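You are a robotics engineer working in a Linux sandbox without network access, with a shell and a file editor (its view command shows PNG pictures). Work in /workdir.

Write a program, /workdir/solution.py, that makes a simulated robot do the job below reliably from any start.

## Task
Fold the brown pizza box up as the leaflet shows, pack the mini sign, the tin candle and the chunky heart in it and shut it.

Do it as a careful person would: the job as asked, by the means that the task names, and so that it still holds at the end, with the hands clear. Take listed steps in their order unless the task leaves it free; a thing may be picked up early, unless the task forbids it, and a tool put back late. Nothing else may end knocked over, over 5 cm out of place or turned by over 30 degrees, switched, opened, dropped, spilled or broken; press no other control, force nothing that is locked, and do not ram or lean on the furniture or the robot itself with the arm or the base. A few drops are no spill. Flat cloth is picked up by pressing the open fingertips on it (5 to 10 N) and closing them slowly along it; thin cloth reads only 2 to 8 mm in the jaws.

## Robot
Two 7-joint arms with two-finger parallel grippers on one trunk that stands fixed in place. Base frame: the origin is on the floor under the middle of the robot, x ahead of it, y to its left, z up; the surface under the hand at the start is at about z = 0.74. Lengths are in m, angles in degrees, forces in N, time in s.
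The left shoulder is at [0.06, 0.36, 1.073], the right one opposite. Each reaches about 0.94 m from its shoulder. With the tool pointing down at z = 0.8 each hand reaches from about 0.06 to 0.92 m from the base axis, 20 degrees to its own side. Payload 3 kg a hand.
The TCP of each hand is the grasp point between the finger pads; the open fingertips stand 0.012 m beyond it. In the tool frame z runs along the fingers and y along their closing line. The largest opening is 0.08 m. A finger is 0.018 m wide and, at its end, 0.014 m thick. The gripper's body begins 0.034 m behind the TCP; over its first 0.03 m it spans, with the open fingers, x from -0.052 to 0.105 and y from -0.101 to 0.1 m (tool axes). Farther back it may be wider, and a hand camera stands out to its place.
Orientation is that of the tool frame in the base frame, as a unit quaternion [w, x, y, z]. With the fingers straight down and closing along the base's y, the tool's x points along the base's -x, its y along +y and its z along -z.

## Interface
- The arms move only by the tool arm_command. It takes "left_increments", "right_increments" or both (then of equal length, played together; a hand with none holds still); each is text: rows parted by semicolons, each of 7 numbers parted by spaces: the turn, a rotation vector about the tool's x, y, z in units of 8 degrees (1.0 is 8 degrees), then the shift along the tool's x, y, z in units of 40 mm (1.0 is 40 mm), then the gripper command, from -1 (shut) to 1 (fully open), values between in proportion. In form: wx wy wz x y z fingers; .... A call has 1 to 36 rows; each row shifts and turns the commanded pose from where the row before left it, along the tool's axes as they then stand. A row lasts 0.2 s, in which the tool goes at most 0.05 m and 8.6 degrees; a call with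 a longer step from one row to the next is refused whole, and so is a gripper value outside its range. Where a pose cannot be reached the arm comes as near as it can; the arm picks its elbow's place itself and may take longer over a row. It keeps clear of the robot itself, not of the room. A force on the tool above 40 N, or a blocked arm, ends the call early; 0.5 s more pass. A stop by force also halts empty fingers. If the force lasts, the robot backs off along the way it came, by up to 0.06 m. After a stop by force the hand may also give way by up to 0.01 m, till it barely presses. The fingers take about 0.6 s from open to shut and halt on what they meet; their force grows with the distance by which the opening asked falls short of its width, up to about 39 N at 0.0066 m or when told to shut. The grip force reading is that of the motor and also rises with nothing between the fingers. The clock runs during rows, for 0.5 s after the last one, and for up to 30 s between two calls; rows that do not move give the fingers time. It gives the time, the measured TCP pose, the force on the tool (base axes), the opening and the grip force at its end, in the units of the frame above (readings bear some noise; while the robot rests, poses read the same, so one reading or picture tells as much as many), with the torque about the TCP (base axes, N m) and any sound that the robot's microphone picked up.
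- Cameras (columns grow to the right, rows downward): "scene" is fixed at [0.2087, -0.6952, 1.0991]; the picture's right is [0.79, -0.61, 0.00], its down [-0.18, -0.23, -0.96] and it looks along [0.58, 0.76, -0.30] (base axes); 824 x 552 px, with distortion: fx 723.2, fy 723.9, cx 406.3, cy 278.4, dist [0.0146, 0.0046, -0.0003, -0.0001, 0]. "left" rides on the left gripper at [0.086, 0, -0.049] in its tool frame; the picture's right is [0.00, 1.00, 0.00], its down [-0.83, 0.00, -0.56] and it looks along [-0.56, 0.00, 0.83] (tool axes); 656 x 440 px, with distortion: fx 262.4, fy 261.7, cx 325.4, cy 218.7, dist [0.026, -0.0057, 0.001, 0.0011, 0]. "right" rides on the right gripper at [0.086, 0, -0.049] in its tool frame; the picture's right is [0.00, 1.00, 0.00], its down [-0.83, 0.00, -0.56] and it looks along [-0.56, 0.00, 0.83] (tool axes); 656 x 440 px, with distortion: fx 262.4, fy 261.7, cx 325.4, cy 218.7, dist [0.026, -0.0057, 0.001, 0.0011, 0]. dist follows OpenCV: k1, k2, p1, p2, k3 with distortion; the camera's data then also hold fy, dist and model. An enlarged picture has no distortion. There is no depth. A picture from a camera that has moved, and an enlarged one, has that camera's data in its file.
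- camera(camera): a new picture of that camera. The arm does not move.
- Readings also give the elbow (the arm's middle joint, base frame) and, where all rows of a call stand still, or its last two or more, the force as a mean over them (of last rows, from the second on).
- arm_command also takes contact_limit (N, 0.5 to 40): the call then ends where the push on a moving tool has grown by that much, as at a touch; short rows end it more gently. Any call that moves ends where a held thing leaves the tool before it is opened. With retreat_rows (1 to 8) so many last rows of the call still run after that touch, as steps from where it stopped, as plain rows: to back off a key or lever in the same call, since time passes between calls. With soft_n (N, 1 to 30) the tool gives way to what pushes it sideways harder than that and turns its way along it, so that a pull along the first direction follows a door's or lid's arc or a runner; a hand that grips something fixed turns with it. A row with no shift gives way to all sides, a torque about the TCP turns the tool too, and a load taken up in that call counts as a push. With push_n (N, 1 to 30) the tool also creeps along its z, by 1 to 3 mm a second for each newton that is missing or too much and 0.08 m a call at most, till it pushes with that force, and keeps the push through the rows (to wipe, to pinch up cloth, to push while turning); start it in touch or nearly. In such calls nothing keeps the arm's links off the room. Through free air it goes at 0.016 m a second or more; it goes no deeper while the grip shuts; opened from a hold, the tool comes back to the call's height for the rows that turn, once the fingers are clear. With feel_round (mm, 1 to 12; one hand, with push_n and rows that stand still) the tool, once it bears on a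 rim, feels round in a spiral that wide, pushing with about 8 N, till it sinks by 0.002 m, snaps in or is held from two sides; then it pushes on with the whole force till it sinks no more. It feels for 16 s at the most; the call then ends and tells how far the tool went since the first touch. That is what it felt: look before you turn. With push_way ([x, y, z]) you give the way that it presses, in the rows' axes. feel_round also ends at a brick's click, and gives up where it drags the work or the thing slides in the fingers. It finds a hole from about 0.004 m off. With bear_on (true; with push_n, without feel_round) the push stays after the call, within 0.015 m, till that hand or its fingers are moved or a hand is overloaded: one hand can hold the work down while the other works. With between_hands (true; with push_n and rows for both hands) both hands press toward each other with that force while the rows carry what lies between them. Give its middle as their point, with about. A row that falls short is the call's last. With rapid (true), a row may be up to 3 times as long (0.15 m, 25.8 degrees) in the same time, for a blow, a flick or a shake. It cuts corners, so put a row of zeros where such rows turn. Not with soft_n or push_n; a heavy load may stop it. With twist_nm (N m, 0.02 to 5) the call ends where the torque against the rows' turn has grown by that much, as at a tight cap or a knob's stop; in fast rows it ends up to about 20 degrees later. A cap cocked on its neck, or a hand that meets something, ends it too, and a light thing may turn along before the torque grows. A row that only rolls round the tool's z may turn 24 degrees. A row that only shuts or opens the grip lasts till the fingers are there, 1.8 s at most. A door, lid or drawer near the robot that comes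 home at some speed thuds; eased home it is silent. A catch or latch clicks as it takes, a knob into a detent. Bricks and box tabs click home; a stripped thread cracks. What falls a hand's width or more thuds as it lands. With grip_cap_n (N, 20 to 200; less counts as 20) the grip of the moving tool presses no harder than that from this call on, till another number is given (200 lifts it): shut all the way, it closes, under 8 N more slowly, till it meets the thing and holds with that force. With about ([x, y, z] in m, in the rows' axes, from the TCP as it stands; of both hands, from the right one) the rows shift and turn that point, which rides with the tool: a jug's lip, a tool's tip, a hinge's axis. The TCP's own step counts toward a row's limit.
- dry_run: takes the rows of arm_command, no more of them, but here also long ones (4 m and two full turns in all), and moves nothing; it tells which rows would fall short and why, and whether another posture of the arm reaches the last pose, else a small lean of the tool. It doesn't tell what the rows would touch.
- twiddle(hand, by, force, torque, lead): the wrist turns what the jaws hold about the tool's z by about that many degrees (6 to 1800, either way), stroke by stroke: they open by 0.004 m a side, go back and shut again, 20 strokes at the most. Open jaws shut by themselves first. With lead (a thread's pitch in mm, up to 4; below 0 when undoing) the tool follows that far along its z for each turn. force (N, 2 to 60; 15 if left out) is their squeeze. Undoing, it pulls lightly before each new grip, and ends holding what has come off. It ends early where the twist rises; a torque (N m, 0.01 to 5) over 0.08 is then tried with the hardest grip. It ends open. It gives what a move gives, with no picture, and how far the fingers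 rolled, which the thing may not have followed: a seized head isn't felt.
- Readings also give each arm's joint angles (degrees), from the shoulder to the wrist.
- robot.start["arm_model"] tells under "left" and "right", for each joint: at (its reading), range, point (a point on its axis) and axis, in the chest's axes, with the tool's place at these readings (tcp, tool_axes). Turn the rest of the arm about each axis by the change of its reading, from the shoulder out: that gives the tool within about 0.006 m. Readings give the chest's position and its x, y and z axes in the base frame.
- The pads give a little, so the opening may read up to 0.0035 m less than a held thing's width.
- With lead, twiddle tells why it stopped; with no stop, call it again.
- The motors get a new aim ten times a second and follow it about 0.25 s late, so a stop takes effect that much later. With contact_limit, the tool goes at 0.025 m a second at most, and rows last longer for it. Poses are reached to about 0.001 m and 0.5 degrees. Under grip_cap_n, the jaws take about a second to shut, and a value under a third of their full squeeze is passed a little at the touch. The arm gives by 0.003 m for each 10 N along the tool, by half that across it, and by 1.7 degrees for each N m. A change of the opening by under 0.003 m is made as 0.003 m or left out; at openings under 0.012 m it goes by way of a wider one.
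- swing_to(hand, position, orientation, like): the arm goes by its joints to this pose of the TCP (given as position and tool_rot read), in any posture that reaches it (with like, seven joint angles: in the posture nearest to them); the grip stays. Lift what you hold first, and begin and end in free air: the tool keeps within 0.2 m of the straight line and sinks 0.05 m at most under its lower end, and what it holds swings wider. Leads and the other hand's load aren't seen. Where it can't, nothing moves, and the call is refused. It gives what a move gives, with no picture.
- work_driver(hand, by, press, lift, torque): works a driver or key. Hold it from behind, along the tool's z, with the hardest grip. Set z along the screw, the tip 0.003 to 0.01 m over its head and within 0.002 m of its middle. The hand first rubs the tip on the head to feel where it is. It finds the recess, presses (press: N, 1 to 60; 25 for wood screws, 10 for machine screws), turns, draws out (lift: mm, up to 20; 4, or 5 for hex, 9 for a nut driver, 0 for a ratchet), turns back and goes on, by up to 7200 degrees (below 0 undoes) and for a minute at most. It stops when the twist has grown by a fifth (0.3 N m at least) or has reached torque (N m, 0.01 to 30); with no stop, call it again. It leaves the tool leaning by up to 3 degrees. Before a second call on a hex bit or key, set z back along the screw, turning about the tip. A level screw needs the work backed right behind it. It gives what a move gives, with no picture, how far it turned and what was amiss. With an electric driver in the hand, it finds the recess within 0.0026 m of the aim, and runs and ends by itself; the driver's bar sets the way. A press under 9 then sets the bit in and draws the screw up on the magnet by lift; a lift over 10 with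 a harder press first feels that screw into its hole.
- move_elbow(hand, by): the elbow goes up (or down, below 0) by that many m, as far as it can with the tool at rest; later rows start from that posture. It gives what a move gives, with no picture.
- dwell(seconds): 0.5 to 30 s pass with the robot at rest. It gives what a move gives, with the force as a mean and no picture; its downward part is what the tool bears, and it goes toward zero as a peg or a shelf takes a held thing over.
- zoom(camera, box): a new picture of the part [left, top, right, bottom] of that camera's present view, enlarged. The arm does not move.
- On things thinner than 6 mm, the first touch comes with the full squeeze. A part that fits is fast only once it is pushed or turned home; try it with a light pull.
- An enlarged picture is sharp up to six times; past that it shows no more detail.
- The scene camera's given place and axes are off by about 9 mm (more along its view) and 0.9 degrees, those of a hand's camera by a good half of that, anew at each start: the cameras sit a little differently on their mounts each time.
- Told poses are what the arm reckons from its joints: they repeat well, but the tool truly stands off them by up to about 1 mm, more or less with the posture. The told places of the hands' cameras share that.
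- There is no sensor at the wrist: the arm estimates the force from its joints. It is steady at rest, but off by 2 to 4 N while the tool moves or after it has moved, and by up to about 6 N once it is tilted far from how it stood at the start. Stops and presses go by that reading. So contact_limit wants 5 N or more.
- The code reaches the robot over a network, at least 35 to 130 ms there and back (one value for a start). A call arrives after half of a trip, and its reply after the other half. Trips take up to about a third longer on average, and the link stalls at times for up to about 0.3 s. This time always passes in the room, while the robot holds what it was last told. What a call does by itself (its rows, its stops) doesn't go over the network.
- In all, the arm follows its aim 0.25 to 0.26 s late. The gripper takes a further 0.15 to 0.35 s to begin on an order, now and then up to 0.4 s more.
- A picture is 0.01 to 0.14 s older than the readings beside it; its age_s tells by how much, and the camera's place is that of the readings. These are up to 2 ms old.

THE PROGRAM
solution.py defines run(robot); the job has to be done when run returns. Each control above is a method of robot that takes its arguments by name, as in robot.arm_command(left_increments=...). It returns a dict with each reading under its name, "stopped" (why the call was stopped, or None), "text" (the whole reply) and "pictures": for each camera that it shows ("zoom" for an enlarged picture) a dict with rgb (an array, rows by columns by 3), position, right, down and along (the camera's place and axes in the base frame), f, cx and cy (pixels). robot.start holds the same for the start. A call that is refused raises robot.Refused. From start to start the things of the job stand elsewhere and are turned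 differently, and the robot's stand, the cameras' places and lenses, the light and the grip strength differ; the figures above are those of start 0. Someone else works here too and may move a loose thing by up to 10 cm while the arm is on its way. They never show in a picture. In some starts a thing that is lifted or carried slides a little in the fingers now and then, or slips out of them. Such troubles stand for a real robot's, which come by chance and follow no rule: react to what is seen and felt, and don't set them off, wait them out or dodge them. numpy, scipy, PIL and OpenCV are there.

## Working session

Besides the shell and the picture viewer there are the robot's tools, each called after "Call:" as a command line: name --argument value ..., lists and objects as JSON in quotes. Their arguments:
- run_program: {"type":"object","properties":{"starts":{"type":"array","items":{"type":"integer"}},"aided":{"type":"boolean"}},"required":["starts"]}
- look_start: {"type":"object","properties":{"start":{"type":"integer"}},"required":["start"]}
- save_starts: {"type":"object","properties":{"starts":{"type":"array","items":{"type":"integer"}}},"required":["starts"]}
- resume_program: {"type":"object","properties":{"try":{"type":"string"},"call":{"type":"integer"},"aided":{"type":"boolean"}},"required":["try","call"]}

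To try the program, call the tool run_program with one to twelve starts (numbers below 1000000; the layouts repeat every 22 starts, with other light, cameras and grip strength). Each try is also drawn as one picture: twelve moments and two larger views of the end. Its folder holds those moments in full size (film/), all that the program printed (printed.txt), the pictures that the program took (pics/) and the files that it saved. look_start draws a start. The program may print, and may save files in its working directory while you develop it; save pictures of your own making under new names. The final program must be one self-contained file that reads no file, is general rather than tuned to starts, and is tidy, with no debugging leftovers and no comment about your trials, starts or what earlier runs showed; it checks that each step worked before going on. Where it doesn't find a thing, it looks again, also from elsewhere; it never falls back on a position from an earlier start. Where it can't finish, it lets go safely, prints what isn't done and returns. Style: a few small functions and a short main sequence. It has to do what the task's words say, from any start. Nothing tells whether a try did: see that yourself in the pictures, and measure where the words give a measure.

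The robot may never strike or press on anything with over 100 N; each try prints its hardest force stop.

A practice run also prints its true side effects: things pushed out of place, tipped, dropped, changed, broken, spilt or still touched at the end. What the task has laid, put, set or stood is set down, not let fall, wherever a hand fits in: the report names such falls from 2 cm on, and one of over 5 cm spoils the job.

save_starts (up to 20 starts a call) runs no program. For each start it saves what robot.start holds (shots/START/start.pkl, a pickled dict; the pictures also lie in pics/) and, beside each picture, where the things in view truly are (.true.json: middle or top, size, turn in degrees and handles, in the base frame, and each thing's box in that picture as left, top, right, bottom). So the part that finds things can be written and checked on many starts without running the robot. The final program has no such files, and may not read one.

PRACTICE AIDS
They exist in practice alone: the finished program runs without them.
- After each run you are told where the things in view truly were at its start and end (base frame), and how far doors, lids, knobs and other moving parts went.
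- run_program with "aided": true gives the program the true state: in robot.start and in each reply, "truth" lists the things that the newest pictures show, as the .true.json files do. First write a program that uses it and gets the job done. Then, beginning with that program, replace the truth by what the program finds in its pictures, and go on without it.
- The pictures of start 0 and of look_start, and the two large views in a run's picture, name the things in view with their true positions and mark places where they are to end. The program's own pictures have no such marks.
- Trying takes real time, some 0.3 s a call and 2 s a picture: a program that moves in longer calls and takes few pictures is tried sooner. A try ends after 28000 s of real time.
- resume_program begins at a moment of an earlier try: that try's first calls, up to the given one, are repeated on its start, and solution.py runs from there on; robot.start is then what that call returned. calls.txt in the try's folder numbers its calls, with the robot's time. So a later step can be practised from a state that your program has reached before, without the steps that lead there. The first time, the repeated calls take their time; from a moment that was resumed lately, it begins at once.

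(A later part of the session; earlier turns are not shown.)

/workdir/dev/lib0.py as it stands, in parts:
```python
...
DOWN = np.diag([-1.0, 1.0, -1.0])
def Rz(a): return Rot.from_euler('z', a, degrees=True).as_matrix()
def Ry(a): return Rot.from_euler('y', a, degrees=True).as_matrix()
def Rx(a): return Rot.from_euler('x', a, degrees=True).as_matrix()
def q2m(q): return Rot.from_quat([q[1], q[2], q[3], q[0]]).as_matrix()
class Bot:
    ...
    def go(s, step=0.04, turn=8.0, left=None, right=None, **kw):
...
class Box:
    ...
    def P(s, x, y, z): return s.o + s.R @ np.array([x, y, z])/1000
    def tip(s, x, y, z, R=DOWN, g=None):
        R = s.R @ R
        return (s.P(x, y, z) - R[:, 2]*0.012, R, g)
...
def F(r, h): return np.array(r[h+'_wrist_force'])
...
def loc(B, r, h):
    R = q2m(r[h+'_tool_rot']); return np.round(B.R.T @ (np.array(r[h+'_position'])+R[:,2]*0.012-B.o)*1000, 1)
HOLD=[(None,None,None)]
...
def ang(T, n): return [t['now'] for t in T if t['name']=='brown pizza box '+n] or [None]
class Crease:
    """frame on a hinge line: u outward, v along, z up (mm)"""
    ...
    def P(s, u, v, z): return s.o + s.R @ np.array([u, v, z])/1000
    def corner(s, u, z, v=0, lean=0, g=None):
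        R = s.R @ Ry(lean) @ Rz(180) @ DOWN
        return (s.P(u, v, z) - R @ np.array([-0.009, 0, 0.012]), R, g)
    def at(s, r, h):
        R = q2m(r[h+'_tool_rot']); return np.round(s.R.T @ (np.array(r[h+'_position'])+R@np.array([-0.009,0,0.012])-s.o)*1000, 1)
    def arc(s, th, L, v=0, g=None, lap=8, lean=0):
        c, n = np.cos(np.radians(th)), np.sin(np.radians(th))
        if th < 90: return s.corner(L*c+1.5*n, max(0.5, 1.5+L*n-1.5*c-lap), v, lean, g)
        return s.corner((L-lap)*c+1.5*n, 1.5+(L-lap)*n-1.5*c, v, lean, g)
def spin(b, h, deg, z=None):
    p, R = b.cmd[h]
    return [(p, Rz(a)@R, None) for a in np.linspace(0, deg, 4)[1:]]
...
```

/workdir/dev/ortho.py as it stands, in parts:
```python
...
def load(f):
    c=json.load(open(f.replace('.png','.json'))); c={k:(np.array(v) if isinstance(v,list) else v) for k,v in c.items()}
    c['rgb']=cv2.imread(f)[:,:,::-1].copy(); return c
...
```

```bash
cd /workdir; head -8 runs/019_start19/printed.txt; cat runs/019_start19/calls.txt | head -12 | cut -c1-400; ls runs/019_start19/pics | head
```

```text
[-54.9   0.3   9.7] [55.4  0.1  5.7] [19.5, 67.2, 9.3, 58.9, -10.5, 54.7, -144.0]
near [48.1 -0.2  1.2] [ 2.8 -1.   1. ] [-54.9   0.5   6.7] [-4.3 -5.2 27.7] None 11.1
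bite [47.6  0.4  2.4] [13.7 -2.5  0.3] [-55.1   0.8   6.7] [-5.4 -4.8 28. ] None 12.9
lift [41.7 -0.8 18.8] [ 1.1 -0.5  0.8] [-55.2   0.8   6.7] [-5.7 -5.  28.4] None 14.8
lift {'left side': 1.8} ([0.608, 0.017, 0.741], -173.0, 0)
60 [25.8  0.5 34.3] [ 0.2 -1.5  1.1] [-55.1   0.9   6.7] [-4.9 -4.8 27.5] None 16.7
  held {'left side': 1.8} ([0.608, 0.017, 0.741], -173.0, 0)
  back [46.8  0.4  4.3] [ 0.8 -1.   2.2] [-55.1   0.9   6.7] [-4.8 -4.6 27.5] None 19.1
1 5.4 s arm_command
2 8.2 s arm_command
3 9.5 s arm_command
4 11.1 s arm_command
5 12.9 s arm_command
6 14.8 s arm_command
7 14.9 s camera
8 16.7 s arm_command
9 16.8 s camera
10 19.1 s arm_command
11 19.2 s camera
12 22.4 s arm_command
000_left.json
000_left.png
000_right.json
000_right.png
000_scene.json
000_scene.png
009_left.json
009_left.png
012_left.json
012_left.png
```

```bash
cd /workdir; cat runs/018_start6/printed.txt | cut -c1-220
```

```text
[-70.5   0.8  10.2] [150.5  -0.4   7.4]
(-1, 8, 0.003) [142.    1.6   3.2] [19.8  0.4 -2.2] [-71.8   2.1   5.7] [-9.1 -4.2 28.7]
    up [140.3   1.8  17.4] [20.   1.8 -3.2] [-72.3   2.2   5.9] [-10.1  -5.   29.6] [12.3] [0.572, 0.097, 0.744] -177.0 2
   !! ['stops so far: 1, the hardest at 40 N', 'stopped in row 1 (right hand): the force on the tool passed its limit at 40 N (the readings are from after the stop); the commanded pose is now the measured one']
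   !! ['stops so far: 1, the hardest at 40 N']
    flat [128.9   0.2  24.3] [ 0.6 -0.1 -2.8] [-72.    2.3   6.2] [0.7 1.7 0.6] [-0.0] [0.573, 0.097, 0.742] -177.0 0
   !! ['stops so far: 1, the hardest at 40 N']
   !! ['stops so far: 1, the hardest at 40 N']
(1, 8, 0.003) [136.7  -0.1   0.7] [ 4.3 -0.6 -0.7] [-70.9   0.7   6.2] [-0.7  2.2  1.3]
   !! ['stops so far: 1, the hardest at 40 N']
    up [132.6   0.8  13.4] [ 0.6 -0.9 -2.3] [-70.8   0.8   6.2] [-0.3  1.4  1.8] [0.1] [0.563, 0.096, 0.741] -177.0 0
   !! ['stops so far: 1, the hardest at 40 N']
    flat [129.1  -1.   24.7] [-0.1 -0.7 -3.2] [-70.9   0.8   6.2] [-0.4  1.   1.4] [-0.1] [0.563, 0.096, 0.742] -177.0 0
   !! ['stops so far: 1, the hardest at 40 N']
   !! ['stops so far: 1, the hardest at 40 N']
(1, 12, 0.003) [132.2  -0.6   0.7] [4.3 0.2 1.4] [-61.5   1.3   6.2] [-0.9  2.3  0.6]
   !! ['stops so far: 1, the hardest at 40 N']
    up [128.9   0.5  13.2] [ 0.8 -0.6 -3.3] [-61.4   1.2   6.2] [0.2 1.1 0.5] [0.4] [0.549, 0.095, 0.741] -176.0 0
   !! ['stops so far: 1, the hardest at 40 N']
    flat [128.8   0.   25.5] [ 0.7 -0.4 -3.1] [-61.5   1.3   6.2] [0.2 1.8 0.3] [-0.0] [0.549, 0.095, 0.741] -176.0 0
   !! ['stops so far: 1, the hardest at 40 N']
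   !! ['stops so far: 1, the hardest at 40 N']
(-1, 12, 0.003) [132.1   0.3   0.9] [5.5 1.  0.9] [-47.7   1.1   6.2] [-1.3  0.7  0.9]
   !! ['stops so far: 1, the hardest at 40 N']
    up [129.1   0.1  12.5] [ 3.3  1.1 -2.6] [-48.    1.2   7.3] [-1.9 -0.7  3.9] [2.3] [0.535, 0.094, 0.744] -176.0 2
   !! ['stops so far: 1, the hardest at 40 N']
    flat [128.4  -0.3  24.7] [-0.7 -0.4 -1.9] [-47.6   1.    6.1] [-0.4  0.6  0.6] [-0.0] [0.536, 0.094, 0.741] -176.0 0
   !! ['stops so far: 1, the hardest at 40 N']
   !! ['stops so far: 1, the hardest at 40 N']
(1, 8, 0.01) [135.7  -0.4   0.7] [ 5.9 -0.8  0.8] [-33.8   2.1   6.1] [-1.2  1.   0.8]
   !! ['stops so far: 1, the hardest at 40 N']
    up [132.8   0.6  13.2] [-0.1 -0.7 -2.8] [-33.7   2.1   6.1] [-0.7  1.8  0.1] [0.3] [0.526, 0.094, 0.741] -176.0 0
   !! ['stops so far: 1, the hardest at 40 N']
    flat [129.2  -0.2  24.8] [ 0.6 -0.6 -2.9] [-33.8   2.1   6.1] [-0.7  1.3  0.1] [-0.0] [0.526, 0.094, 0.741] -176.0 0
   !! ['stops so far: 1, the hardest at 40 N']
   !! ['stops so far: 1, the hardest at 40 N']
(1, 5, 0.003) [140.   -0.2   0.7] [5.3 1.3 0.3] [-24.2   1.3   6.1] [-0.7  1.3  0. ]
   !! ['stops so far: 1, the hardest at 40 N']
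    up [135.9  -0.4  13.5] [ 0.3 -0.6 -2.9] [-24.1   1.3   6.1] [-0.4  1.4  0.8] [0.4] [0.519, 0.093, 0.741] -176.0 0
   !! ['stops so far: 1, the hardest at 40 N']
    flat [128.9   0.5  24.9] [ 0.9 -1.6 -2.2] [-24.2   1.3   6.1] [-0.3  1.1  0.4] [-0.0] [0.519, 0.093, 0.741] -176.0 0
```

View /workdir/runs/019_start19/pics/009_left.png

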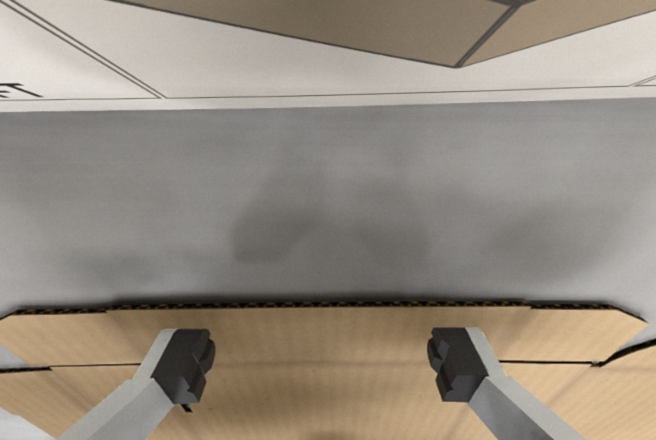

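```bash
cd /workdir; cat dev/lib0.py > solution.py; cat >> solution.py <<'EOF'
def run(robot):
    b = Bot(robot); B = Box(robot.start['truth'])
    C = Crease(B, 86.6, 0, 0)
    RH = Ry(-22)@DOWN
    b.go(left=spin(b,'left',-180))
    r = b.go(right=[B.tip(-45,0,100,RH,1),B.tip(-45,0,10,RH,1)], left=[C.corner(56,100,g=1),C.corner(56,6)])
    r = b.go(right=HOLD*4, push_n=27, bear_on=True, push_way=list((B.R@RH).T@[0,0,-1]))
    def rep(tag):
        r=b.last; print(tag, C.at(r,'left'), np.round(C.R.T@F(r,'left'),1), loc(B,r,'right'), np.round(C.R.T@F(r,'right'),1), r['stopped'] or '')
    def sh(tag):
        T = robot.camera(camera='left')['truth']; print('    ',tag,ang(T,'left side'),[(t['centre'], t['tilt']) for t in T if t['name']=='brown pizza box'])
    b.go(left=[C.corner(56,0),C.corner(48,-0.5),C.corner(38,-3)]+HOLD,step=0.004); rep('near')
    for z in (0,3,6,9,12,15,18,21,24):
        u = np.sqrt(48**2-z*z)-10*(1-z/40)
        b.go(left=[C.corner(u,z)]+HOLD,step=0.003); rep(z); sh(z)
    th=40
    for top in (60,90,110,130):
        b.go(left=[C.arc(a,48) for a in np.linspace(th,top,int((top-th)/8)+2)]+HOLD*2, step=0.01); rep(top); sh('held')
        th=max(0.6*(top-10)-15,15)
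        b.go(left=[C.arc(a,48) for a in np.linspace(top,th,int((top-th)/8)+2)]+HOLD*2, step=0.01); sh('rest')
    b.go(right=[B.tip(-70,0,15,RH,1),B.tip(-70,0,10,RH,1)])
    r = b.go(right=HOLD*4, push_n=27, bear_on=True, push_way=list((B.R@RH).T@[0,0,-1]))
    for top in (150,165,178):
        b.go(left=[C.arc(a,48) for a in np.linspace(th,top,int((top-th)/8)+2)]+HOLD*2, step=0.01); rep(top); sh('held')
        th=max(0.6*(top-10)-15,15)
        b.go(left=[C.arc(a,48) for a in np.linspace(top,th,int((top-th)/8)+2)]+HOLD*2, step=0.01); sh('rest')
EOF
```

```text
(no output)
```

Call:
run_program --starts '[19]' --aided true

```text
start 19: the program ran to its end; ended at 72 s after 52 calls; force stops 0; side effects: shipper is still touched; picture: runs/020_start19/film.png
truly, at the start (base frame, m): brown pizza box middle [0.608, 0.016, 0.741], turned -173.0 degrees; mini sign middle [0.538, -0.375, 0.751], turned -118.0 degrees; brown pizza box inside top [0.608, 0.014, 0.743], turned -173.0 degrees; tin candle middle [0.875, -0.31, 0.756], turned -101.0 degrees; chunky heart middle [0.712, 0.261, 0.75], turned -158.0 degrees; brown pizza box wall top middle [0.591, 0.158, 0.741], turned to -0.0 degrees (shut 90.0, open 0.0); brown pizza box inner wall middle [0.588, 0.185, 0.741], turned to 0.0 degrees (shut 90.0, open 0.0); brown pizza box front wall middle [0.594, 0.131, 0.741], turned to -0.0 degrees (shut 90.0, open 0.0); brown pizza box right front ear middle [0.484, 0.12, 0.741], turned to -0.0 degrees (shut 90.0, open 0.0); brown pizza box left front ear middle [0.704, 0.146, 0.741], turned to -0.0 degrees (shut 90.0, open 0.0); brown pizza box right lid wing middle [0.535, -0.224, 0.741], turned to 0.0 degrees (shut 90.0, open 0.0); brown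 pizza box right side middle [0.498, 0.003, 0.741], turned to 0.0 degrees (shut 90.0, open 0.0); brown pizza box right back ear middle [0.512, -0.111, 0.741], turned to 0.0 degrees (shut 90.0, open 0.0); brown pizza box left side middle [0.718, 0.029, 0.741], turned to 0.0 degrees (shut 90.0, open 0.0); brown pizza box lid middle [0.635, -0.209, 0.741], turned to 0.0 degrees (shut 90.0, open 0.0); brown pizza box back wall middle [0.622, -0.099, 0.741], turned to -0.0 degrees (shut 90.0, open 0.0)
truly, at the end (base frame, m): brown pizza box middle [0.591, 0.016, 0.741], turned -173.0 degrees; mini sign middle [0.538, -0.375, 0.751], turned -118.0 degrees; brown pizza box inside top [0.591, 0.014, 0.743], turned -173.0 degrees; tin candle middle [0.875, -0.31, 0.756], turned -101.0 degrees; chunky heart middle [0.712, 0.261, 0.75], turned -158.0 degrees; brown pizza box left side middle [0.701, 0.03, 0.742], turned to 0.5 degrees (shut 90.0, open 0.0); brown pizza box right side middle [0.481, 0.002, 0.742], turned to 0.2 degrees (shut 90.0, open 0.0); brown pizza box left back ear middle [0.716, -0.084, 0.742], turned to 0.2 degrees (shut 90.0, open 0.0); brown pizza box right back ear middle [0.497, -0.113, 0.742], turned to 0.2 degrees (shut 90.0, open 0.0); brown pizza box back wall middle [0.606, -0.099, 0.741], turned to 0.1 degrees (shut 90.0, open 0.0); brown pizza box front wall middle [0.576, 0.131, 0.742], turned to 0.1 degrees (shut 90.0, open 0.0); brown pizza box left front ear middle [0.685, 0.147, 0.742], turned to -0.0 degrees (shut 90.0, open 0.0); brown pizza box right front ear middle [0.466, 0.118, 0.742], turned to 0.0 degrees (shut 90.0, open 0.0); brown pizza box wall top middle [0.572, 0.158, 0.742], turned to -0.0 degrees (shut 90.0, open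 0.0); brown pizza box inner wall middle [0.569, 0.185, 0.742], turned to -0.0 degrees (shut 90.0, open 0.0); box leaflet middle [0.922, -0.014, 0.873], turned -84.0 degrees
truly, parts that move: brown pizza box wall top turns from 90 (shut) to 0 (open) degrees: -0 at the start, -0 to -0 on the way, -0 at the end; brown pizza box inner wall turns from 90 (shut) to 0 (open) degrees: 0 at the start, 0 to 0 on the way, -0 at the end; brown pizza box front wall turns from 90 (shut) to 0 (open) degrees: -0 at the start, -0 to 0.1 on the way, 0.1 at the end; brown pizza box right front ear turns from 90 (shut) to 0 (open) degrees: -0 at the start, -0 to -0 on the way, 0 at the end; brown pizza box left front ear turns from 90 (shut) to 0 (open) degrees: -0 at the start, -0 to -0 on the way, -0 at the end; brown pizza box right lid wing turns from 90 (shut) to 0 (open) degrees: 0 at the start, 0 to 0 on the way, 0 at the end; brown pizza box right side turns from 90 (shut) to 0 (open) degrees: 0 at the start, 0 to 0.2 on the way, 0.2 at the end; brown pizza box right back ear turns from 90 (shut) to 0 (open) degrees: 0 at the start, 0 to 0.2 on the way, 0.2 at the end
near [46.1  2.3  1.7] [22.8 -1.3  0.8] [-46.4   1.7   6.8] [-10.   -4.6  27.1] 
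0 [46.1  2.2  3.8] [20.8 -0.4  0.7] [-46.5   1.8   6.8] [-10.   -4.3  27. ] 
     0 [4.0] [([0.606, 0.018, 0.741], 0)]
3 [45.7  2.3  6.7] [21.1 -0.3  0.4] [-46.5   1.8   6.8] [-10.3  -4.2  26.9] 
     3 [7.2] [([0.606, 0.018, 0.741], 0)]
6 [45.5  2.2  9.3] [20.1 -1.7  0.5] [-46.6   1.9   6.8] [-10.   -4.1  26.7] 
     6 [10.3] [([0.606, 0.018, 0.741], 0)]
9 [45.   2.4 10.9] [16.7 -0.1  0.3] [-46.5   1.9   6.8] [-10.1  -4.4  26.8] 
     9 [11.9] [([0.606, 0.018, 0.741], 0)]
12 [44.3  2.3 13.8] [15.6  0.1  0.6] [-46.5   1.9   6.8] [-10.2  -4.2  26.7] 
     12 [14.5] [([0.606, 0.018, 0.741], 0)]
15 [38.9 -0.2 16. ] [ 2.2 -1.4  0.8] [-46.5   1.9   6.8] [-9.4 -3.5 25.9] 
     15 [0.2] [([0.606, 0.018, 0.741], 0)]
18 [38.5  0.2 19.1] [ 2.5 -1.8  1.1] [-46.3   1.9   6.8] [-9.  -4.  26.2] 
     18 [0.2] [([0.606, 0.018, 0.741], 0)]
21 [37.7  0.2 21.8] [ 2.7 -1.5  1. ] [-46.2   1.9   6.8] [-8.5 -3.6 26. ] 
     21 [0.2] [([0.606, 0.018, 0.741], 0)]
24 [36.4  0.3 24.8] [ 2.7 -1.6  0.6] [-46.1   1.9   6.8] [-8.6 -3.6 25.8] 
     24 [0.2] [([0.607, 0.018, 0.741], 0)]
60 [24.5  0.3 35. ] [ 1.6 -0.6  0. ] [-46.    2.    6.8] [-7.8 -3.2 25.8] 
     held [0.2] [([0.607, 0.018, 0.741], 0)]
     rest [0.2] [([0.607, 0.018, 0.741], 0)]
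90 [ 0.1  0.2 42.7] [ 3.3 -0.9  0.8] [-45.7   2.3   6.9] [-7.3 -3.2 25.6] 
     held [0.2] [([0.607, 0.018, 0.741], 0)]
     rest [0.2] [([0.607, 0.018, 0.741], 0)]
110 [-13.1  -0.2  41. ] [ 0.1 -1.2  0.3] [-45.4   2.4   6.9] [-6.5 -2.9 25.3] 
     held [0.2] [([0.607, 0.018, 0.741], 0)]
     rest [0.2] [([0.607, 0.018, 0.741], 0)]
130 [-25.3  -0.2  34.2] [ 0.5 -1.   0.8] [-45.1   2.5   6.8] [-5.  -3.7 27.2] 
     held [0.2] [([0.608, 0.018, 0.741], 0)]
     rest [0.2] [([0.608, 0.018, 0.741], 0)]
150 [-34.9   0.5  23. ] [ 1.4 -2.3  0.3] [-66.4   0.3   6.8] [ 3.6 -4.2 27.4] 
     held [0.4] [([0.591, 0.016, 0.741], 0)]
     rest [0.4] [([0.591, 0.016, 0.741], 0)]
165 [-39.1   0.3  13.4] [ 1.  -0.7  1.3] [-66.5   0.3   6.8] [ 3.7 -4.1 27.4] 
     held [0.4] [([0.591, 0.016, 0.741], 0)]
     rest [0.5] [([0.591, 0.016, 0.741], 0)]
178 [-40.4   0.    4.8] [ 1.1 -0.7  0.9] [-66.6   0.4   6.8] [ 4.2 -4.2 27.9] 
     held [0.5] [([0.591, 0.016, 0.741], 0)]
     rest [0.5] [([0.591, 0.016, 0.741], 0)]
```

```bash
cd /workdir; cat >> dev/lib0.py <<'EOF'
def cpad(C, u, z, v=0, roll=0, w=80, s=1, side=0):
    """outer pad's end edge at (u,z); s=+1: tool +y points outward"""
    R = C.R @ Ry(-roll) @ Rx(side) @ Rz(-90*s) @ DOWN
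    return (C.P(u, v, z) - R @ np.array([0, s*w/2000, 0.012]), R, w/40-1)
def cpadat(C, r, h, s=1):
    R = q2m(r[h+'_tool_rot']); return np.round(C.R.T @ (np.array(r[h+'_position'])+R@np.array([0,s*r[h+'_width']/2,0.012])-C.o)*1000, 1)
EOF
cat dev/lib0.py > solution.py; cat >> solution.py <<'EOF'
def run(robot):
    b = Bot(robot); B = Box(robot.start['truth'])
    C = Crease(B, -86.6, 0, 180)
    RH = Ry(22)@DOWN
    r = b.go(left=[B.tip(45,0,100,RH,1),B.tip(45,0,10,RH,1)], right=[C.corner(56,100,g=1),C.corner(56,6)])
    r = b.go(left=HOLD*4, push_n=27, bear_on=True, push_way=list((B.R@RH).T@[0,0,-1]))
    def rep(tag):
        r=b.last; print(tag, C.at(r,'right'), np.round(C.R.T@F(r,'right'),1), loc(B,r,'left'), np.round(C.R.T@F(r,'left'),1), r['stopped'] or '')
    def sh(tag):
        T = robot.camera(camera='right')['truth']; print('    ',tag,ang(T,'right side'),[(t['centre'], t['tilt']) for t in T if t['name']=='brown pizza box']); return T
    for over,down,step in ((7,4,0.012),(7,4,0.004),(4,3,0.012),(9,6,0.012)):
        b.go(right=[C.corner(56,8),C.corner(54,0),C.corner(48,-0.5),C.corner(48-over,-down)]+HOLD,step=0.004); rep((over,down,step))
        b.go(right=[C.corner((48-over)*np.cos(a),1.5+(48-over)*np.sin(a)) for a in np.radians([14,28,42])],step=step); rep('  up'); sh('')
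        b.go(right=[C.corner(56,35)]); sh('rest')
        b.go(right=[C.corner(30,45),C.corner(30,0),C.corner(30,20)],step=0.01); T=sh('flat')
EOF
```

```text
(no output)
```

Call:
run_program --starts '[19]' --aided true

```text
start 19: the program ran to its end; ended at 38 s after 30 calls; force stops 3, the hardest at 40 N; side effects: shipper is still touched; picture: runs/021_start19/film.png
truly, at the start (base frame, m): brown pizza box middle [0.608, 0.016, 0.741], turned -173.0 degrees; mini sign middle [0.538, -0.375, 0.751], turned -118.0 degrees; brown pizza box inside top [0.608, 0.014, 0.743], turned -173.0 degrees; tin candle middle [0.875, -0.31, 0.756], turned -101.0 degrees; chunky heart middle [0.712, 0.261, 0.75], turned -158.0 degrees; brown pizza box wall top middle [0.591, 0.158, 0.741], turned to -0.0 degrees (shut 90.0, open 0.0); brown pizza box inner wall middle [0.588, 0.185, 0.741], turned to 0.0 degrees (shut 90.0, open 0.0); brown pizza box front wall middle [0.594, 0.131, 0.741], turned to -0.0 degrees (shut 90.0, open 0.0); brown pizza box right front ear middle [0.484, 0.12, 0.741], turned to -0.0 degrees (shut 90.0, open 0.0); brown pizza box left front ear middle [0.704, 0.146, 0.741], turned to -0.0 degrees (shut 90.0, open 0.0); brown pizza box right lid wing middle [0.535, -0.224, 0.741], turned to 0.0 degrees (shut 90.0, open 0.0); brown pizza box right side middle [0.498, 0.003, 0.741], turned to 0.0 degrees (shut 90.0, open 0.0); brown pizza box right back ear middle [0.512, -0.111, 0.741], turned to 0.0 degrees (shut 90.0, open 0.0); brown pizza box left side middle [0.718, 0.029, 0.741], turned to 0.0 degrees (shut 90.0, open 0.0); brown pizza box lid middle [0.635, -0.209, 0.741], turned to 0.0 degrees (shut 90.0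, open 0.0); brown pizza box back wall middle [0.622, -0.099, 0.741], turned to -0.0 degrees (shut 90.0, open 0.0)
truly, at the end (base frame, m): brown pizza box middle [0.615, 0.015, 0.741], turned -173.0 degrees; mini sign middle [0.538, -0.375, 0.751], turned -118.0 degrees; brown pizza box inside top [0.615, 0.013, 0.743], turned -173.0 degrees; tin candle middle [0.875, -0.31, 0.756], turned -101.0 degrees; chunky heart middle [0.712, 0.261, 0.75], turned -158.0 degrees; brown pizza box right side middle [0.505, 0.001, 0.741], turned to -0.0 degrees (shut 90.0, open 0.0); brown pizza box left side middle [0.725, 0.028, 0.742], turned to 0.2 degrees (shut 90.0, open 0.0); brown pizza box right front ear middle [0.49, 0.117, 0.742], turned to 0.4 degrees (shut 90.0, open 0.0); brown pizza box right back ear middle [0.519, -0.113, 0.742], turned to 1.0 degrees (shut 90.0, open 0.0); brown pizza box front wall middle [0.6, 0.129, 0.742], turned to 0.0 degrees (shut 90.0, open 0.0); brown pizza box back wall middle [0.629, -0.1, 0.741], turned to -0.0 degrees (shut 90.0, open 0.0); brown pizza box left back ear middle [0.739, -0.086, 0.742], turned to 0.0 degrees (shut 90.0, open 0.0); brown pizza box left front ear middle [0.71, 0.145, 0.742], turned to 0.0 degrees (shut 90.0, open 0.0); brown pizza box wall top middle [0.597, 0.157, 0.742], turned to -0.0 degrees (shut 90.0, open 0.0); brown pizza box inner wall middle [0.594, 0.183, 0.742], turned to -0.0 degrees (shut 90.0, open 0.0); brown pizza box lid middle [0.643, -0.21, 0.741], turned to 0.0 degrees (shut 90.0, open 0.0)
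truly, parts that move: brown pizza box wall top turns from 90 (shut) to 0 (open) degrees: -0 at the start, -0 to -0 on the way, -0 at the end; brown pizza box inner wall turns from 90 (shut) to 0 (open) degrees: 0 at the start, 0 to 0 on the way, -0 at the end; brown pizza box front wall turns from 90 (shut) to 0 (open) degrees: -0 at the start, -0 to -0 on the way, 0 at the end; brown pizza box right front ear turns from 90 (shut) to 0 (open) degrees: -0 at the start, -0 to 0.4 on the way, 0.4 at the end; brown pizza box left front ear turns from 90 (shut) to 0 (open) degrees: -0 at the start, -0 to -0 on the way, 0 at the end; brown pizza box right lid wing turns from 90 (shut) to 0 (open) degrees: 0 at the start, 0 to 0 on the way, 0 at the end; brown pizza box right side turns from 90 (shut) to 0 (open) degrees: 0 at the start, 0 to 1.4 on the way, -0 at the end; brown pizza box right back ear turns from 90 (shut) to 0 (open) degrees: 0 at the start, 0 to 1 on the way, 1 at the end
   !! ['stopped in row 9 (right hand): the force on the tool passed its limit at 40 N (the readings are from after the stop); the commanded pose is now the measured one']
(7, 4, 0.012) [44.9 -1.3  0.9] [1.4 1.7 3.6] [47.9 -1.1  6.6] [-1.6  0.4  4.2] stopped in row 9 (right hand): the force on the tool passed its limit at 40 N (the readings are from after the stop); the commanded pose is now the measured one
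  up [30.7  0.1 28.5] [-0.1  0.9  0. ] [48.5 -0.9  6.4] [-2.1  0.9  5.4] 
      [0.8] [([0.611, 0.015, 0.741], 0)]
     rest [0.8] [([0.611, 0.015, 0.741], 0)]
     flat [-0.0] [([0.611, 0.015, 0.741], 0)]
(7, 4, 0.004) [42.6 -1.9  0.8] [12.9  4.4 18.1] [48.  -0.7  6.5] [-3.1  0.4  5.8] 
  up [29.2  0.6 28.4] [-0.9  0.3  0.1] [48.  -0.8  6.5] [-1.6  1.1  5. ] 
      [1.4] [([0.614, 0.015, 0.741], 0)]
     rest [1.4] [([0.614, 0.015, 0.741], 0)]
     flat [-0.0] [([0.614, 0.015, 0.741], 0)]
   !! ['stopped in row 13 (right hand): the force on the tool passed its limit at 40 N (the readings are from after the stop); the commanded pose is now the measured one']
(4, 3, 0.012) [52.9  0.5  0.7] [-0.5  0.4  1.9] [47.8 -1.   6.5] [-1.1  1.2  3.1] stopped in row 13 (right hand): the force on the tool passed its limit at 40 N (the readings are from after the stop); the commanded pose is now the measured one
  up [32.5 -0.3 31.5] [-1.2  0.8 -1.3] [47.9 -1.   6.5] [-0.7  1.1  2.4] 
      [-0.0] [([0.614, 0.015, 0.741], 0)]
     rest [-0.0] [([0.614, 0.015, 0.741], 0)]
     flat [0.0] [([0.614, 0.015, 0.741], 0)]
   !! ['stopped in row 15 (right hand): the force on the tool passed its limit at 40 N (the readings are from after the stop); the commanded pose is now the measured one']
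(9, 6, 0.012) [46.6 -0.6  0.8] [-1.1 -0.1  0.5] [47.9 -1.   6.5] [-1.3  1.8  1.6] stopped in row 15 (right hand): the force on the tool passed its limit at 40 N (the readings are from after the stop); the commanded pose is now the measured one
  up [30.  -0.2 28.4] [ 0.1  0.6 -1. ] [47.9 -1.   6.5] [-1.4  1.8  1.5] 
      [0.0] [([0.615, 0.015, 0.741], 0)]
     rest [0.0] [([0.615, 0.015, 0.741], 0)]
     flat [-0.0] [([0.615, 0.015, 0.741], 0)]
```

```bash
cd /workdir; cat dev/lib0.py > solution.py; cat >> solution.py <<'EOF'
def run(robot):
    b = Bot(robot); B = Box(robot.start['truth'])
    C = Crease(B, -86.6, 0, 180); s=1; h='right'
    def rep(tag):
        r=b.last; print(tag, 'out',cpadat(C,r,h,s),'in',cpadat(C,r,h,-s), 'F',np.round(C.R.T@F(r,h),1),'T', np.round(C.R.T@np.array(r[h+'_torque']),2), r[h+'_width'], r[h+'_finger_force'], r['stopped'] or '')
    def sh(tag):
        T = robot.camera(camera=h)['truth']; print('    ',tag,ang(T,'right side'),[(t['centre'], t['yaw'], t['tilt']) for t in T if t['name']=='brown pizza box']); return T
    b.go(right=[cpad(C,52,60,0,-2.2,80,s),cpad(C,52,5,0,-2.2,80,s)]); rep('above')
    b.go(right=HOLD*5, push_n=24); rep('press')
    b.go(right=[(None,None,70/40-1)]+HOLD*3, push_n=24); rep('closed'); sh('')
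    w=70
    for i in range(7):
        w-=3 if i%2 else 0
        row='%f 0 0 0 0 0 %f'%(-4/8*s, w/40-1)
        b.last=robot.arm_command(right_increments=row+';0 0 0 0 0 0 %f'%(w/40-1), push_n=24, about=[0,-s*(w/2000+0.014*(i>0)),0.012]); rep(i); sh('')
EOF
```

```text
(no output)
```

Call:
run_program --starts '[19]' --aided true

```text
start 19: the program ran to its end; ended at 15 s after 18 calls; force stops 1, the hardest at 40 N; side effects: shipper is still touched; picture: runs/022_start19/film.png
truly, at the start (base frame, m): brown pizza box middle [0.608, 0.016, 0.741], turned -173.0 degrees; mini sign middle [0.538, -0.375, 0.751], turned -118.0 degrees; brown pizza box inside top [0.608, 0.014, 0.743], turned -173.0 degrees; tin candle middle [0.875, -0.31, 0.756], turned -101.0 degrees; chunky heart middle [0.712, 0.261, 0.75], turned -158.0 degrees; brown pizza box wall top middle [0.591, 0.158, 0.741], turned to -0.0 degrees (shut 90.0, open 0.0); brown pizza box inner wall middle [0.588, 0.185, 0.741], turned to 0.0 degrees (shut 90.0, open 0.0); brown pizza box front wall middle [0.594, 0.131, 0.741], turned to -0.0 degrees (shut 90.0, open 0.0); brown pizza box right front ear middle [0.484, 0.12, 0.741], turned to -0.0 degrees (shut 90.0, open 0.0); brown pizza box left front ear middle [0.704, 0.146, 0.741], turned to -0.0 degrees (shut 90.0, open 0.0); brown pizza box right lid wing middle [0.535, -0.224, 0.741], turned to 0.0 degrees (shut 90.0, open 0.0); brown pizza box right side middle [0.498, 0.003, 0.741], turned to 0.0 degrees (shut 90.0, open 0.0); brown pizza box right back ear middle [0.512, -0.111, 0.741], turned to 0.0 degrees (shut 90.0, open 0.0); brown pizza box left side middle [0.718, 0.029, 0.741], turned to 0.0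 degrees (shut 90.0, open 0.0); brown pizza box lid middle [0.635, -0.209, 0.741], turned to 0.0 degrees (shut 90.0, open 0.0); brown pizza box back wall middle [0.622, -0.099, 0.741], turned to -0.0 degrees (shut 90.0, open 0.0)
truly, at the end (base frame, m): brown pizza box middle [0.61, 0.018, 0.741], turned -173.0 degrees; mini sign middle [0.538, -0.375, 0.751], turned -118.0 degrees; brown pizza box inside top [0.61, 0.016, 0.743], turned -173.0 degrees; tin candle middle [0.875, -0.31, 0.756], turned -101.0 degrees; chunky heart middle [0.712, 0.261, 0.75], turned -158.0 degrees; brown pizza box right side middle [0.5, 0.005, 0.741], turned to 0.1 degrees (shut 90.0, open 0.0); brown pizza box right back ear middle [0.513, -0.11, 0.742], turned to 0.4 degrees (shut 90.0, open 0.0); brown pizza box right front ear middle [0.486, 0.121, 0.742], turned to 0.1 degrees (shut 90.0, open 0.0); brown pizza box back wall middle [0.623, -0.097, 0.741], turned to 0.1 degrees (shut 90.0, open 0.0); brown pizza box front wall middle [0.596, 0.133, 0.742], turned to 0.2 degrees (shut 90.0, open 0.0); brown pizza box wall top middle [0.593, 0.16, 0.742], turned to 0.0 degrees (shut 90.0, open 0.0); brown pizza box inner wall middle [0.59, 0.187, 0.742], turned to 0.0 degrees (shut 90.0, open 0.0); brown pizza box left side middle [0.719, 0.03, 0.742], turned to 0.0 degrees (shut 90.0, open 0.0); brown pizza box left back ear middle [0.733, -0.084, 0.742], turned to 0.1 degrees (shut 90.0, open 0.0); brown pizza box left front ear middle [0.706, 0.147, 0.742], turned to 0.0 degrees (shut 90.0, open 0.0); brown pizza box right lid wing middle [0.536, -0.222, 0.742], turned to 0.0 degrees (shut 90.0, open 0.0)
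truly, parts that move: brown pizza box wall top turns from 90 (shut) to 0 (open) degrees: -0 at the start, -0 to -0 on the way, 0 at the end; brown pizza box inner wall turns from 90 (shut) to 0 (open) degrees: 0 at the start, 0 to 0 on the way, 0 at the end; brown pizza box front wall turns from 90 (shut) to 0 (open) degrees: -0 at the start, -0 to 0.2 on the way, 0.2 at the end; brown pizza box right front ear turns from 90 (shut) to 0 (open) degrees: -0 at the start, -0 to 0.1 on the way, 0.1 at the end; brown pizza box left front ear turns from 90 (shut) to 0 (open) degrees: -0 at the start, -0 to -0 on the way, 0 at the end; brown pizza box right lid wing turns from 90 (shut) to 0 (open) degrees: 0 at the start, 0 to 0 on the way, 0 at the end; brown pizza box right side turns from 90 (shut) to 0 (open) degrees: 0 at the start, 0 to 0.4 on the way, 0.1 at the end; brown pizza box right back ear turns from 90 (shut) to 0 (open) degrees: 0 at the start, 0 to 0.4 on the way, 0.4 at the end
above out [52.  -1.1  4.9] in [-27.9  -1.2   8.1] F [-0.1  0.1  0.4] T [-0.2   0.07 -0.02] 0.08 0.3 
press out [51.6  0.5  1.2] in [-28.3   0.4   3.7] F [ 6.4  6.1 23.9] T [-0.19 -0.52  0.07] 0.08 0.1 
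closed out [46.  -0.2  1.4] in [-24.2  -0.5   4.1] F [0.7 1.  2.8] T [-0.03 -0.19  0.05] 0.0702 0.3 stopped in row 1 (right hand): the force on the tool passed its limit at 40 N (the readings are from after the stop); the commanded pose is now the measured one
      [0.4] [([0.609, 0.017, 0.741], -173.0, 0)]
0 out [42.2 -1.4  3.8] in [-27.2  -1.2   3.6] F [ 3.5  3.8 20.2] T [ 0.06  0.67 -0.13] 0.0694 0.0 
      [0.1] [([0.61, 0.017, 0.741], -173.0, 0)]
1 out [39.1 -1.7  7.6] in [-26.7  -1.3   3.8] F [ 0.7  5.2 24.4] T [ 0.04  1.01 -0.18] 0.0659 0.0 
      [0.1] [([0.61, 0.017, 0.741], -173.0, 0)]
2 out [37.6 -1.4 12.1] in [-27.   -1.2   3.7] F [ 3.6  7.1 30.3] T [ 0.11  1.26 -0.19] 0.0651 0.1 
      [0.1] [([0.61, 0.017, 0.741], -173.0, 0)]
3 out [36.8 -1.1 17. ] in [-27.1  -1.2   4.2] F [ 1.2  4.7 27.1] T [ 0.    1.1  -0.27] 0.0651 0.0 
      [0.1] [([0.61, 0.017, 0.741], -173.0, 0)]
4 out [34.8 -1.3 21.8] in [-27.3  -1.4   4.7] F [ 2.3  2.7 29.1] T [ 0.2   1.09 -0.14] 0.0644 0.1 
      [0.1] [([0.61, 0.017, 0.741], -173.0, 0)]
5 out [28.9 -1.3 25.2] in [-27.1  -1.4   5.6] F [-3.6  4.5 27.3] T [ 0.36  0.91 -0.18] 0.0593 0.1 
      [0.1] [([0.61, 0.018, 0.741], -173.0, 0)]
6 out [26.7 -1.5 29.4] in [-27.4  -1.5   6.1] F [-1.2  4.  28.6] T [ 0.28  1.05 -0.24] 0.0589 0.0 
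      [0.1] [([0.61, 0.018, 0.741], -173.0, 0)]
```

```bash
cd /workdir; ls runs/022_start19/pics runs/022_start19/film; python3 - <<'EOF'
import cv2,glob
f=sorted(glob.glob('runs/022_start19/pics/0*_right.png'))[1]
im=cv2.imread(f); c=im[270:440,100:560]; cv2.imwrite('dev/m1.jpg',cv2.resize(c,None,fx=2.5,fy=2.5,interpolation=cv2.INTER_CUBIC))
EOF
```

```text
runs/022_start19/film:
00_0s.png
01_0s.png
02_5s.png
03_5s.png
04_5s.png
05_5s.png
06_10s.png
07_10s.png
08_10s.png
09_10s.png
10_15s.png
11_15s.png

runs/022_start19/pics:
000_left.json
000_left.png
000_right.json
000_right.png
000_scene.json
000_scene.png
005_right.json
005_right.png
007_right.json
007_right.png
009_right.json
009_right.png
012_right.json
012_right.png
014_right.json
014_right.png
016_right.json
016_right.png
018_right.json
018_right.png
020_right.json
020_right.png
```

View /workdir/dev/m1.jpg

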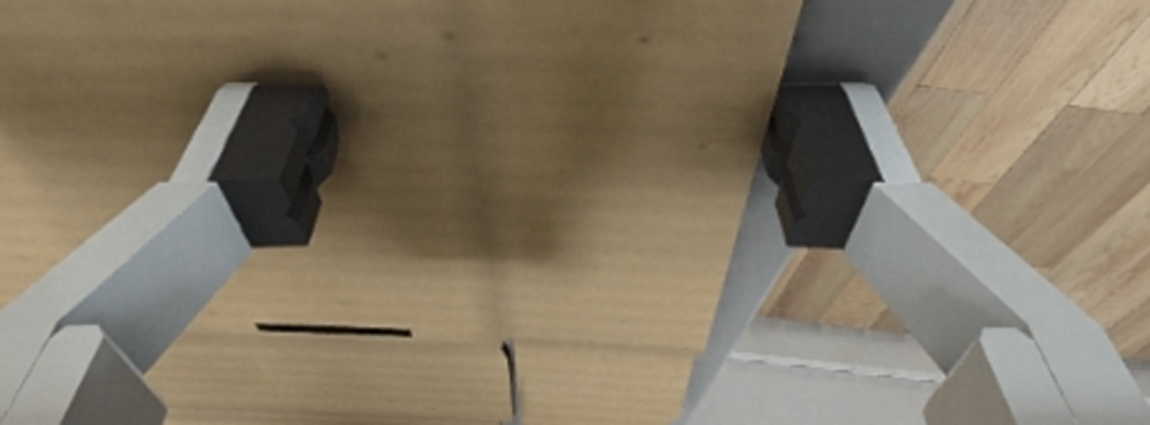

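```bash
cd /workdir; cat dev/lib0.py > solution.py; cat >> solution.py <<'EOF'
def run(robot):
    b = Bot(robot); B = Box(robot.start['truth'])
    C = Crease(B, 86.6, 0, 0); s=-1; h='right'
    def rep(tag):
        r=b.last; print(tag, 'out',cpadat(C,r,h,s),'in',cpadat(C,r,h,-s), 'F',np.round(C.R.T@F(r,h),1),'T', np.round(C.R.T@np.array(r[h+'_torque']),2), r[h+'_width'], r[h+'_finger_force'], r['stopped'] or '')
    def sh(tag):
        T = robot.camera(camera=h)['truth']; print('    ',tag,ang(T,'left side'),[(t['centre'], t['yaw'], t['tilt']) for t in T if t['name']=='brown pizza box']); return T
    b.go(right=[cpad(C,52,60,0,-2.2,80,s),cpad(C,52,4,0,-2.2,80,s)]); rep('above')
    b.go(right=HOLD*5, push_n=8); rep('press')
    b.go(right=HOLD*5, push_n=20); rep('press')
    for w in (76,72,68,64):
        b.go(right=[(None,None,w/40-1)]+HOLD*2); rep(w); sh('')
    for i in range(7):
        w-=3 if i%2 else 0
        row='%f 0 0 0 0 0 %f'%(-4/8*s, w/40-1)
        b.last=robot.arm_command(right_increments=row+';0 0 0 0 0 0 %f'%(w/40-1), push_n=22, about=[0,-s*(w/2000+0.014*(i>0)),0.012]); rep(i); sh('')
EOF
```

```text
(no output)
```

Call:
run_program --starts '[19]' --aided true

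```text
start 19: the program ran to its end; ended at 21 s after 25 calls; force stops 0; side effects: shipper is still touched; picture: runs/023_start19/film.png
truly, at the start (base frame, m): brown pizza box middle [0.608, 0.016, 0.741], turned -173.0 degrees; mini sign middle [0.538, -0.375, 0.751], turned -118.0 degrees; brown pizza box inside top [0.608, 0.014, 0.743], turned -173.0 degrees; tin candle middle [0.875, -0.31, 0.756], turned -101.0 degrees; chunky heart middle [0.712, 0.261, 0.75], turned -158.0 degrees; brown pizza box wall top middle [0.591, 0.158, 0.741], turned to -0.0 degrees (shut 90.0, open 0.0); brown pizza box inner wall middle [0.588, 0.185, 0.741], turned to 0.0 degrees (shut 90.0, open 0.0); brown pizza box front wall middle [0.594, 0.131, 0.741], turned to -0.0 degrees (shut 90.0, open 0.0); brown pizza box right front ear middle [0.484, 0.12, 0.741], turned to -0.0 degrees (shut 90.0, open 0.0); brown pizza box left front ear middle [0.704, 0.146, 0.741], turned to -0.0 degrees (shut 90.0, open 0.0); brown pizza box right lid wing middle [0.535, -0.224, 0.741], turned to 0.0 degrees (shut 90.0, open 0.0); brown pizza box right side middle [0.498, 0.003, 0.741], turned to 0.0 degrees (shut 90.0, open 0.0); brown pizza box right back ear middle [0.512, -0.111, 0.741], turned to 0.0 degrees (shut 90.0, open 0.0); brown pizza box left side middle [0.718, 0.029, 0.741], turned to 0.0 degrees (shut 90.0, open 0.0); brown pizza box lid middle [0.635, -0.209, 0.741], turned to 0.0 degrees (shut 90.0, open 0.0); brown pizza box back wall middle [0.622, -0.099, 0.741], turned to -0.0 degrees (shut 90.0, open 0.0)
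truly, at the end (base frame, m): brown pizza box middle [0.609, 0.016, 0.741], turned -173.0 degrees; mini sign middle [0.538, -0.375, 0.751], turned -118.0 degrees; brown pizza box inside top [0.61, 0.015, 0.743], turned -173.0 degrees; tin candle middle [0.875, -0.31, 0.756], turned -101.0 degrees; chunky heart middle [0.712, 0.261, 0.75], turned -158.0 degrees; brown pizza box left side middle [0.719, 0.029, 0.744], turned to 5.3 degrees (shut 90.0, open 0.0); brown pizza box left back ear middle [0.733, -0.085, 0.744], turned to 0.2 degrees (shut 90.0, open 0.0); brown pizza box left front ear middle [0.705, 0.146, 0.744], turned to 0.0 degrees (shut 90.0, open 0.0); brown pizza box front wall middle [0.596, 0.131, 0.742], turned to 0.1 degrees (shut 90.0, open 0.0); brown pizza box back wall middle [0.623, -0.099, 0.741], turned to 0.1 degrees (shut 90.0, open 0.0); brown pizza box wall top middle [0.593, 0.159, 0.742], turned to -0.0 degrees (shut 90.0, open 0.0); brown pizza box inner wall middle [0.589, 0.185, 0.742], turned to -0.0 degrees (shut 90.0, open 0.0); brown pizza box right side middle [0.5, 0.003, 0.742], turned to 0.0 degrees (shut 90.0, open 0.0); box leaflet middle [0.902, -0.016, 0.873], turned -82.0 degrees; brown pizza box right back ear middle [0.513, -0.111, 0.742], turned to 0.2 degrees (shut 90.0, open 0.0); brown pizza box right front ear middle [0.486, 0.12, 0.742], turned to -0.0 degrees (shut 90.0, open 0.0)
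truly, parts that move: brown pizza box wall top turns from 90 (shut) to 0 (open) degrees: -0 at the start, -0 to -0 on the way, -0 at the end; brown pizza box inner wall turns from 90 (shut) to 0 (open) degrees: 0 at the start, 0 to 0 on the way, -0 at the end; brown pizza box front wall turns from 90 (shut) to 0 (open) degrees: -0 at the start, -0 to 0.1 on the way, 0.1 at the end; brown pizza box right front ear turns from 90 (shut) to 0 (open) degrees: -0 at the start, -0 to -0 on the way, -0 at the end; brown pizza box left front ear turns from 90 (shut) to 0 (open) degrees: -0 at the start, -0 to -0 on the way, 0 at the end; brown pizza box right lid wing turns from 90 (shut) to 0 (open) degrees: 0 at the start, 0 to 0 on the way, 0 at the end; brown pizza box right side turns from 90 (shut) to 0 (open) degrees: 0 at the start, 0 to 0 on the way, 0 at the end; brown pizza box right back ear turns from 90 (shut) to 0 (open) degrees: 0 at the start, 0 to 0.2 on the way, 0.2 at the end
above out [52.8  0.1  4.7] in [-27.2   0.1   7.7] F [0.  0.4 0.9] T [0.03 0.04 0.1 ] 0.08 0.3 
press out [52.4 -0.   1.3] in [-27.6  -0.1   3.5] F [-1.5 -0.5  8.6] T [ 0.02 -0.22  0.08] 0.08 0.1 
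press out [52.4 -0.1  1.2] in [-27.6  -0.1   3.4] F [-7.5 -3.2 19.6] T [ 0.   -0.14  0.08] 0.08 0.0 
76 out [51.   0.1  1.2] in [-24.6   0.1   3.4] F [-4.6 -1.8 16.8] T [-0.02 -0.05  0.04] 0.0757 0.0 
      [0.1] [([0.61, 0.017, 0.741], -173.0, 0)]
72 out [50.4 -0.1  1.4] in [-22.4   0.1   3.4] F [-1.2 -2.  17.3] T [0.02 0.06 0.06] 0.0729 2.6 
      [0.1] [([0.61, 0.016, 0.741], -173.0, 0)]
68 out [49.8  0.   1.1] in [-19.6   0.2   3.1] F [ 1.1 -2.3 15.8] T [ 0.04 -0.03  0.01] 0.0694 4.9 
      [0.5] [([0.61, 0.016, 0.741], -173.0, 0)]
64 out [48.1 -0.3  1.1] in [-17.4  -0.3   3.1] F [ 3.1 -1.2 16.1] T [ 0.06  0.12 -0.11] 0.0655 5.2 
      [0.8] [([0.608, 0.016, 0.741], -173.0, 0)]
0 out [48.  -0.2  4.5] in [-17.1  -0.    3.4] F [ 2.6 -3.3 22.1] T [0.12 0.82 0.05] 0.0651 5.1 
      [4.4] [([0.608, 0.016, 0.741], -173.0, 0)]
1 out [47.3 -0.4  8.6] in [-17.2  -0.3   3.5] F [ 3.5 -1.4 24.1] T [ 0.14  1.04 -0.02] 0.0647 10.4 
      [9.2] [([0.608, 0.016, 0.741], -173.0, 0)]
2 out [46.3 -0.3 13.3] in [-17.4   0.1   3.9] F [ 4.7 -1.4 26. ] T [0.06 1.21 0.  ] 0.0644 9.0 
      [14.5] [([0.608, 0.016, 0.741], -173.0, 0)]
3 out [44.8 -0.3 18.5] in [-17.6  -0.    4.3] F [ 3.4 -2.8 25.6] T [ 0.04  1.1  -0.22] 0.064 13.9 
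      [20.7] [([0.608, 0.016, 0.741], -173.0, 0)]
4 out [38.8  0.2 21.7] in [-16.4   0.3   4.9] F [-2.  -3.3 25.6] T [ 0.06  0.98 -0.05] 0.0577 0.0 
      [5.3] [([0.609, 0.016, 0.741], -173.0, 0)]
5 out [34.3  0.6 24.8] in [-16.    0.6   5.9] F [-3.9 -2.3 25.4] T [-0.07  0.87  0.02] 0.0538 0.1 
      [5.3] [([0.609, 0.016, 0.741], -173.0, 0)]
6 out [32.2  0.9 29.2] in [-16.3   0.7   6.8] F [-3.8 -4.1 25.1] T [0.12 0.91 0.07] 0.0534 0.0 
      [5.3] [([0.609, 0.016, 0.741], -173.0, 0)]
```

```bash
cd /workdir; cat > dev/layouts.py <<'EOF'
import json,glob,numpy as np,sys
sys.path.insert(0,'dev')
from lib0 import *
def things(k):
    T={}
    for f in glob.glob(f'shots/{k}/pics/*.true.json'):
        for t in json.load(open(f))['things']: T[t['name']]=t
    return T
if __name__=='__main__':
  for k in range(22):
    T=things(k); B=Box(list(T.values()))
    rel=lambda n: (np.round(B.R.T@(np.array(T[n]['centre'])-B.o)*1000)[:2].astype(int).tolist() if n in T else None)
    L=T.get('box leaflet')
    print(k,np.round(B.o[:2],3),round(B.yaw,1),'leaf',(L['centre'][:2],L['yaw']+90) if L else None,rel('box leaflet'),'heart',rel('chunky heart'),'sign',rel('mini sign'),'candle',rel('tin candle'))
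EOF
python3 dev/layouts.py
```

```text
0 [0.717 0.069] -14.4 leaf None None heart [83, 290] sign [7, -410] candle [132, -369]
1 [0.655 0.013] -29.5 leaf None None heart [-1, 285] sign [128, -416] candle [244, -368]
2 [0.71  0.163] -14.8 leaf None None heart [109, 236] sign [-22, -425] candle [211, -391]
3 [0.686 0.124] 3.3 leaf None None heart [-119, 204] sign [174, -405] candle [-188, -379]
4 [ 0.723 -0.142] 4.7 leaf None None heart [136, 358] sign [-174, -325] candle [-186, -195]
5 [ 0.674 -0.013] 8.8 leaf None None heart [83, 241] sign [-104, -427] candle [65, -436]
6 [0.574 0.095] 3.3 leaf None None heart [100, 247] sign [20, -424] candle [246, -427]
7 [0.677 0.002] 5.1 leaf None None heart [141, 237] sign [-17, -486] candle [191, -402]
8 [0.713 0.007] 6.2 leaf None None heart [-42, 252] sign [-145, -363] candle [173, -365]
9 [0.656 0.148] 12.1 leaf None None heart [150, 237] sign [-109, -365] candle [161, -407]
10 [0.617 0.045] 21.9 leaf None None heart [55, 273] sign [-181, -315] candle [87, -404]
11 [0.666 0.022] 23.1 leaf None None heart [112, 274] sign [-184, -237] candle [74, -456]
12 [ 0.659 -0.011] 17.6 leaf None None heart [208, 276] sign [-174, -336] candle [-153, -236]
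13 [0.676 0.015] -31.3 leaf None None heart [-83, 292] sign [200, -283] candle [394, -125]
14 [0.695 0.056] -4.1 leaf None None heart [190, 272] sign [-23, -470] candle [71, -415]
15 [0.679 0.094] -5.4 leaf None None heart [-75, 258] sign [223, -372] candle [-140, -373]
16 [0.625 0.067] 3.8 leaf None None heart [123, 290] sign [-139, -380] candle [201, -338]
17 [ 0.687 -0.059] 18.2 leaf None None heart [49, 299] sign [-197, -202] candle [59, -420]
18 [0.663 0.115] 7.8 leaf None None heart [-29, 253] sign [-143, -385] candle [190, -412]
19 [0.608 0.016] 6.8 leaf None None heart [132, 231] sign [-116, -380] candle [226, -355]
20 [0.697 0.058] -3.5 leaf None None heart [102, 267] sign [-49, -428] candle [248, -391]
21 [0.665 0.054] 4.5 leaf None None heart [30, 275] sign [225, -408] candle [-3, -432]
```

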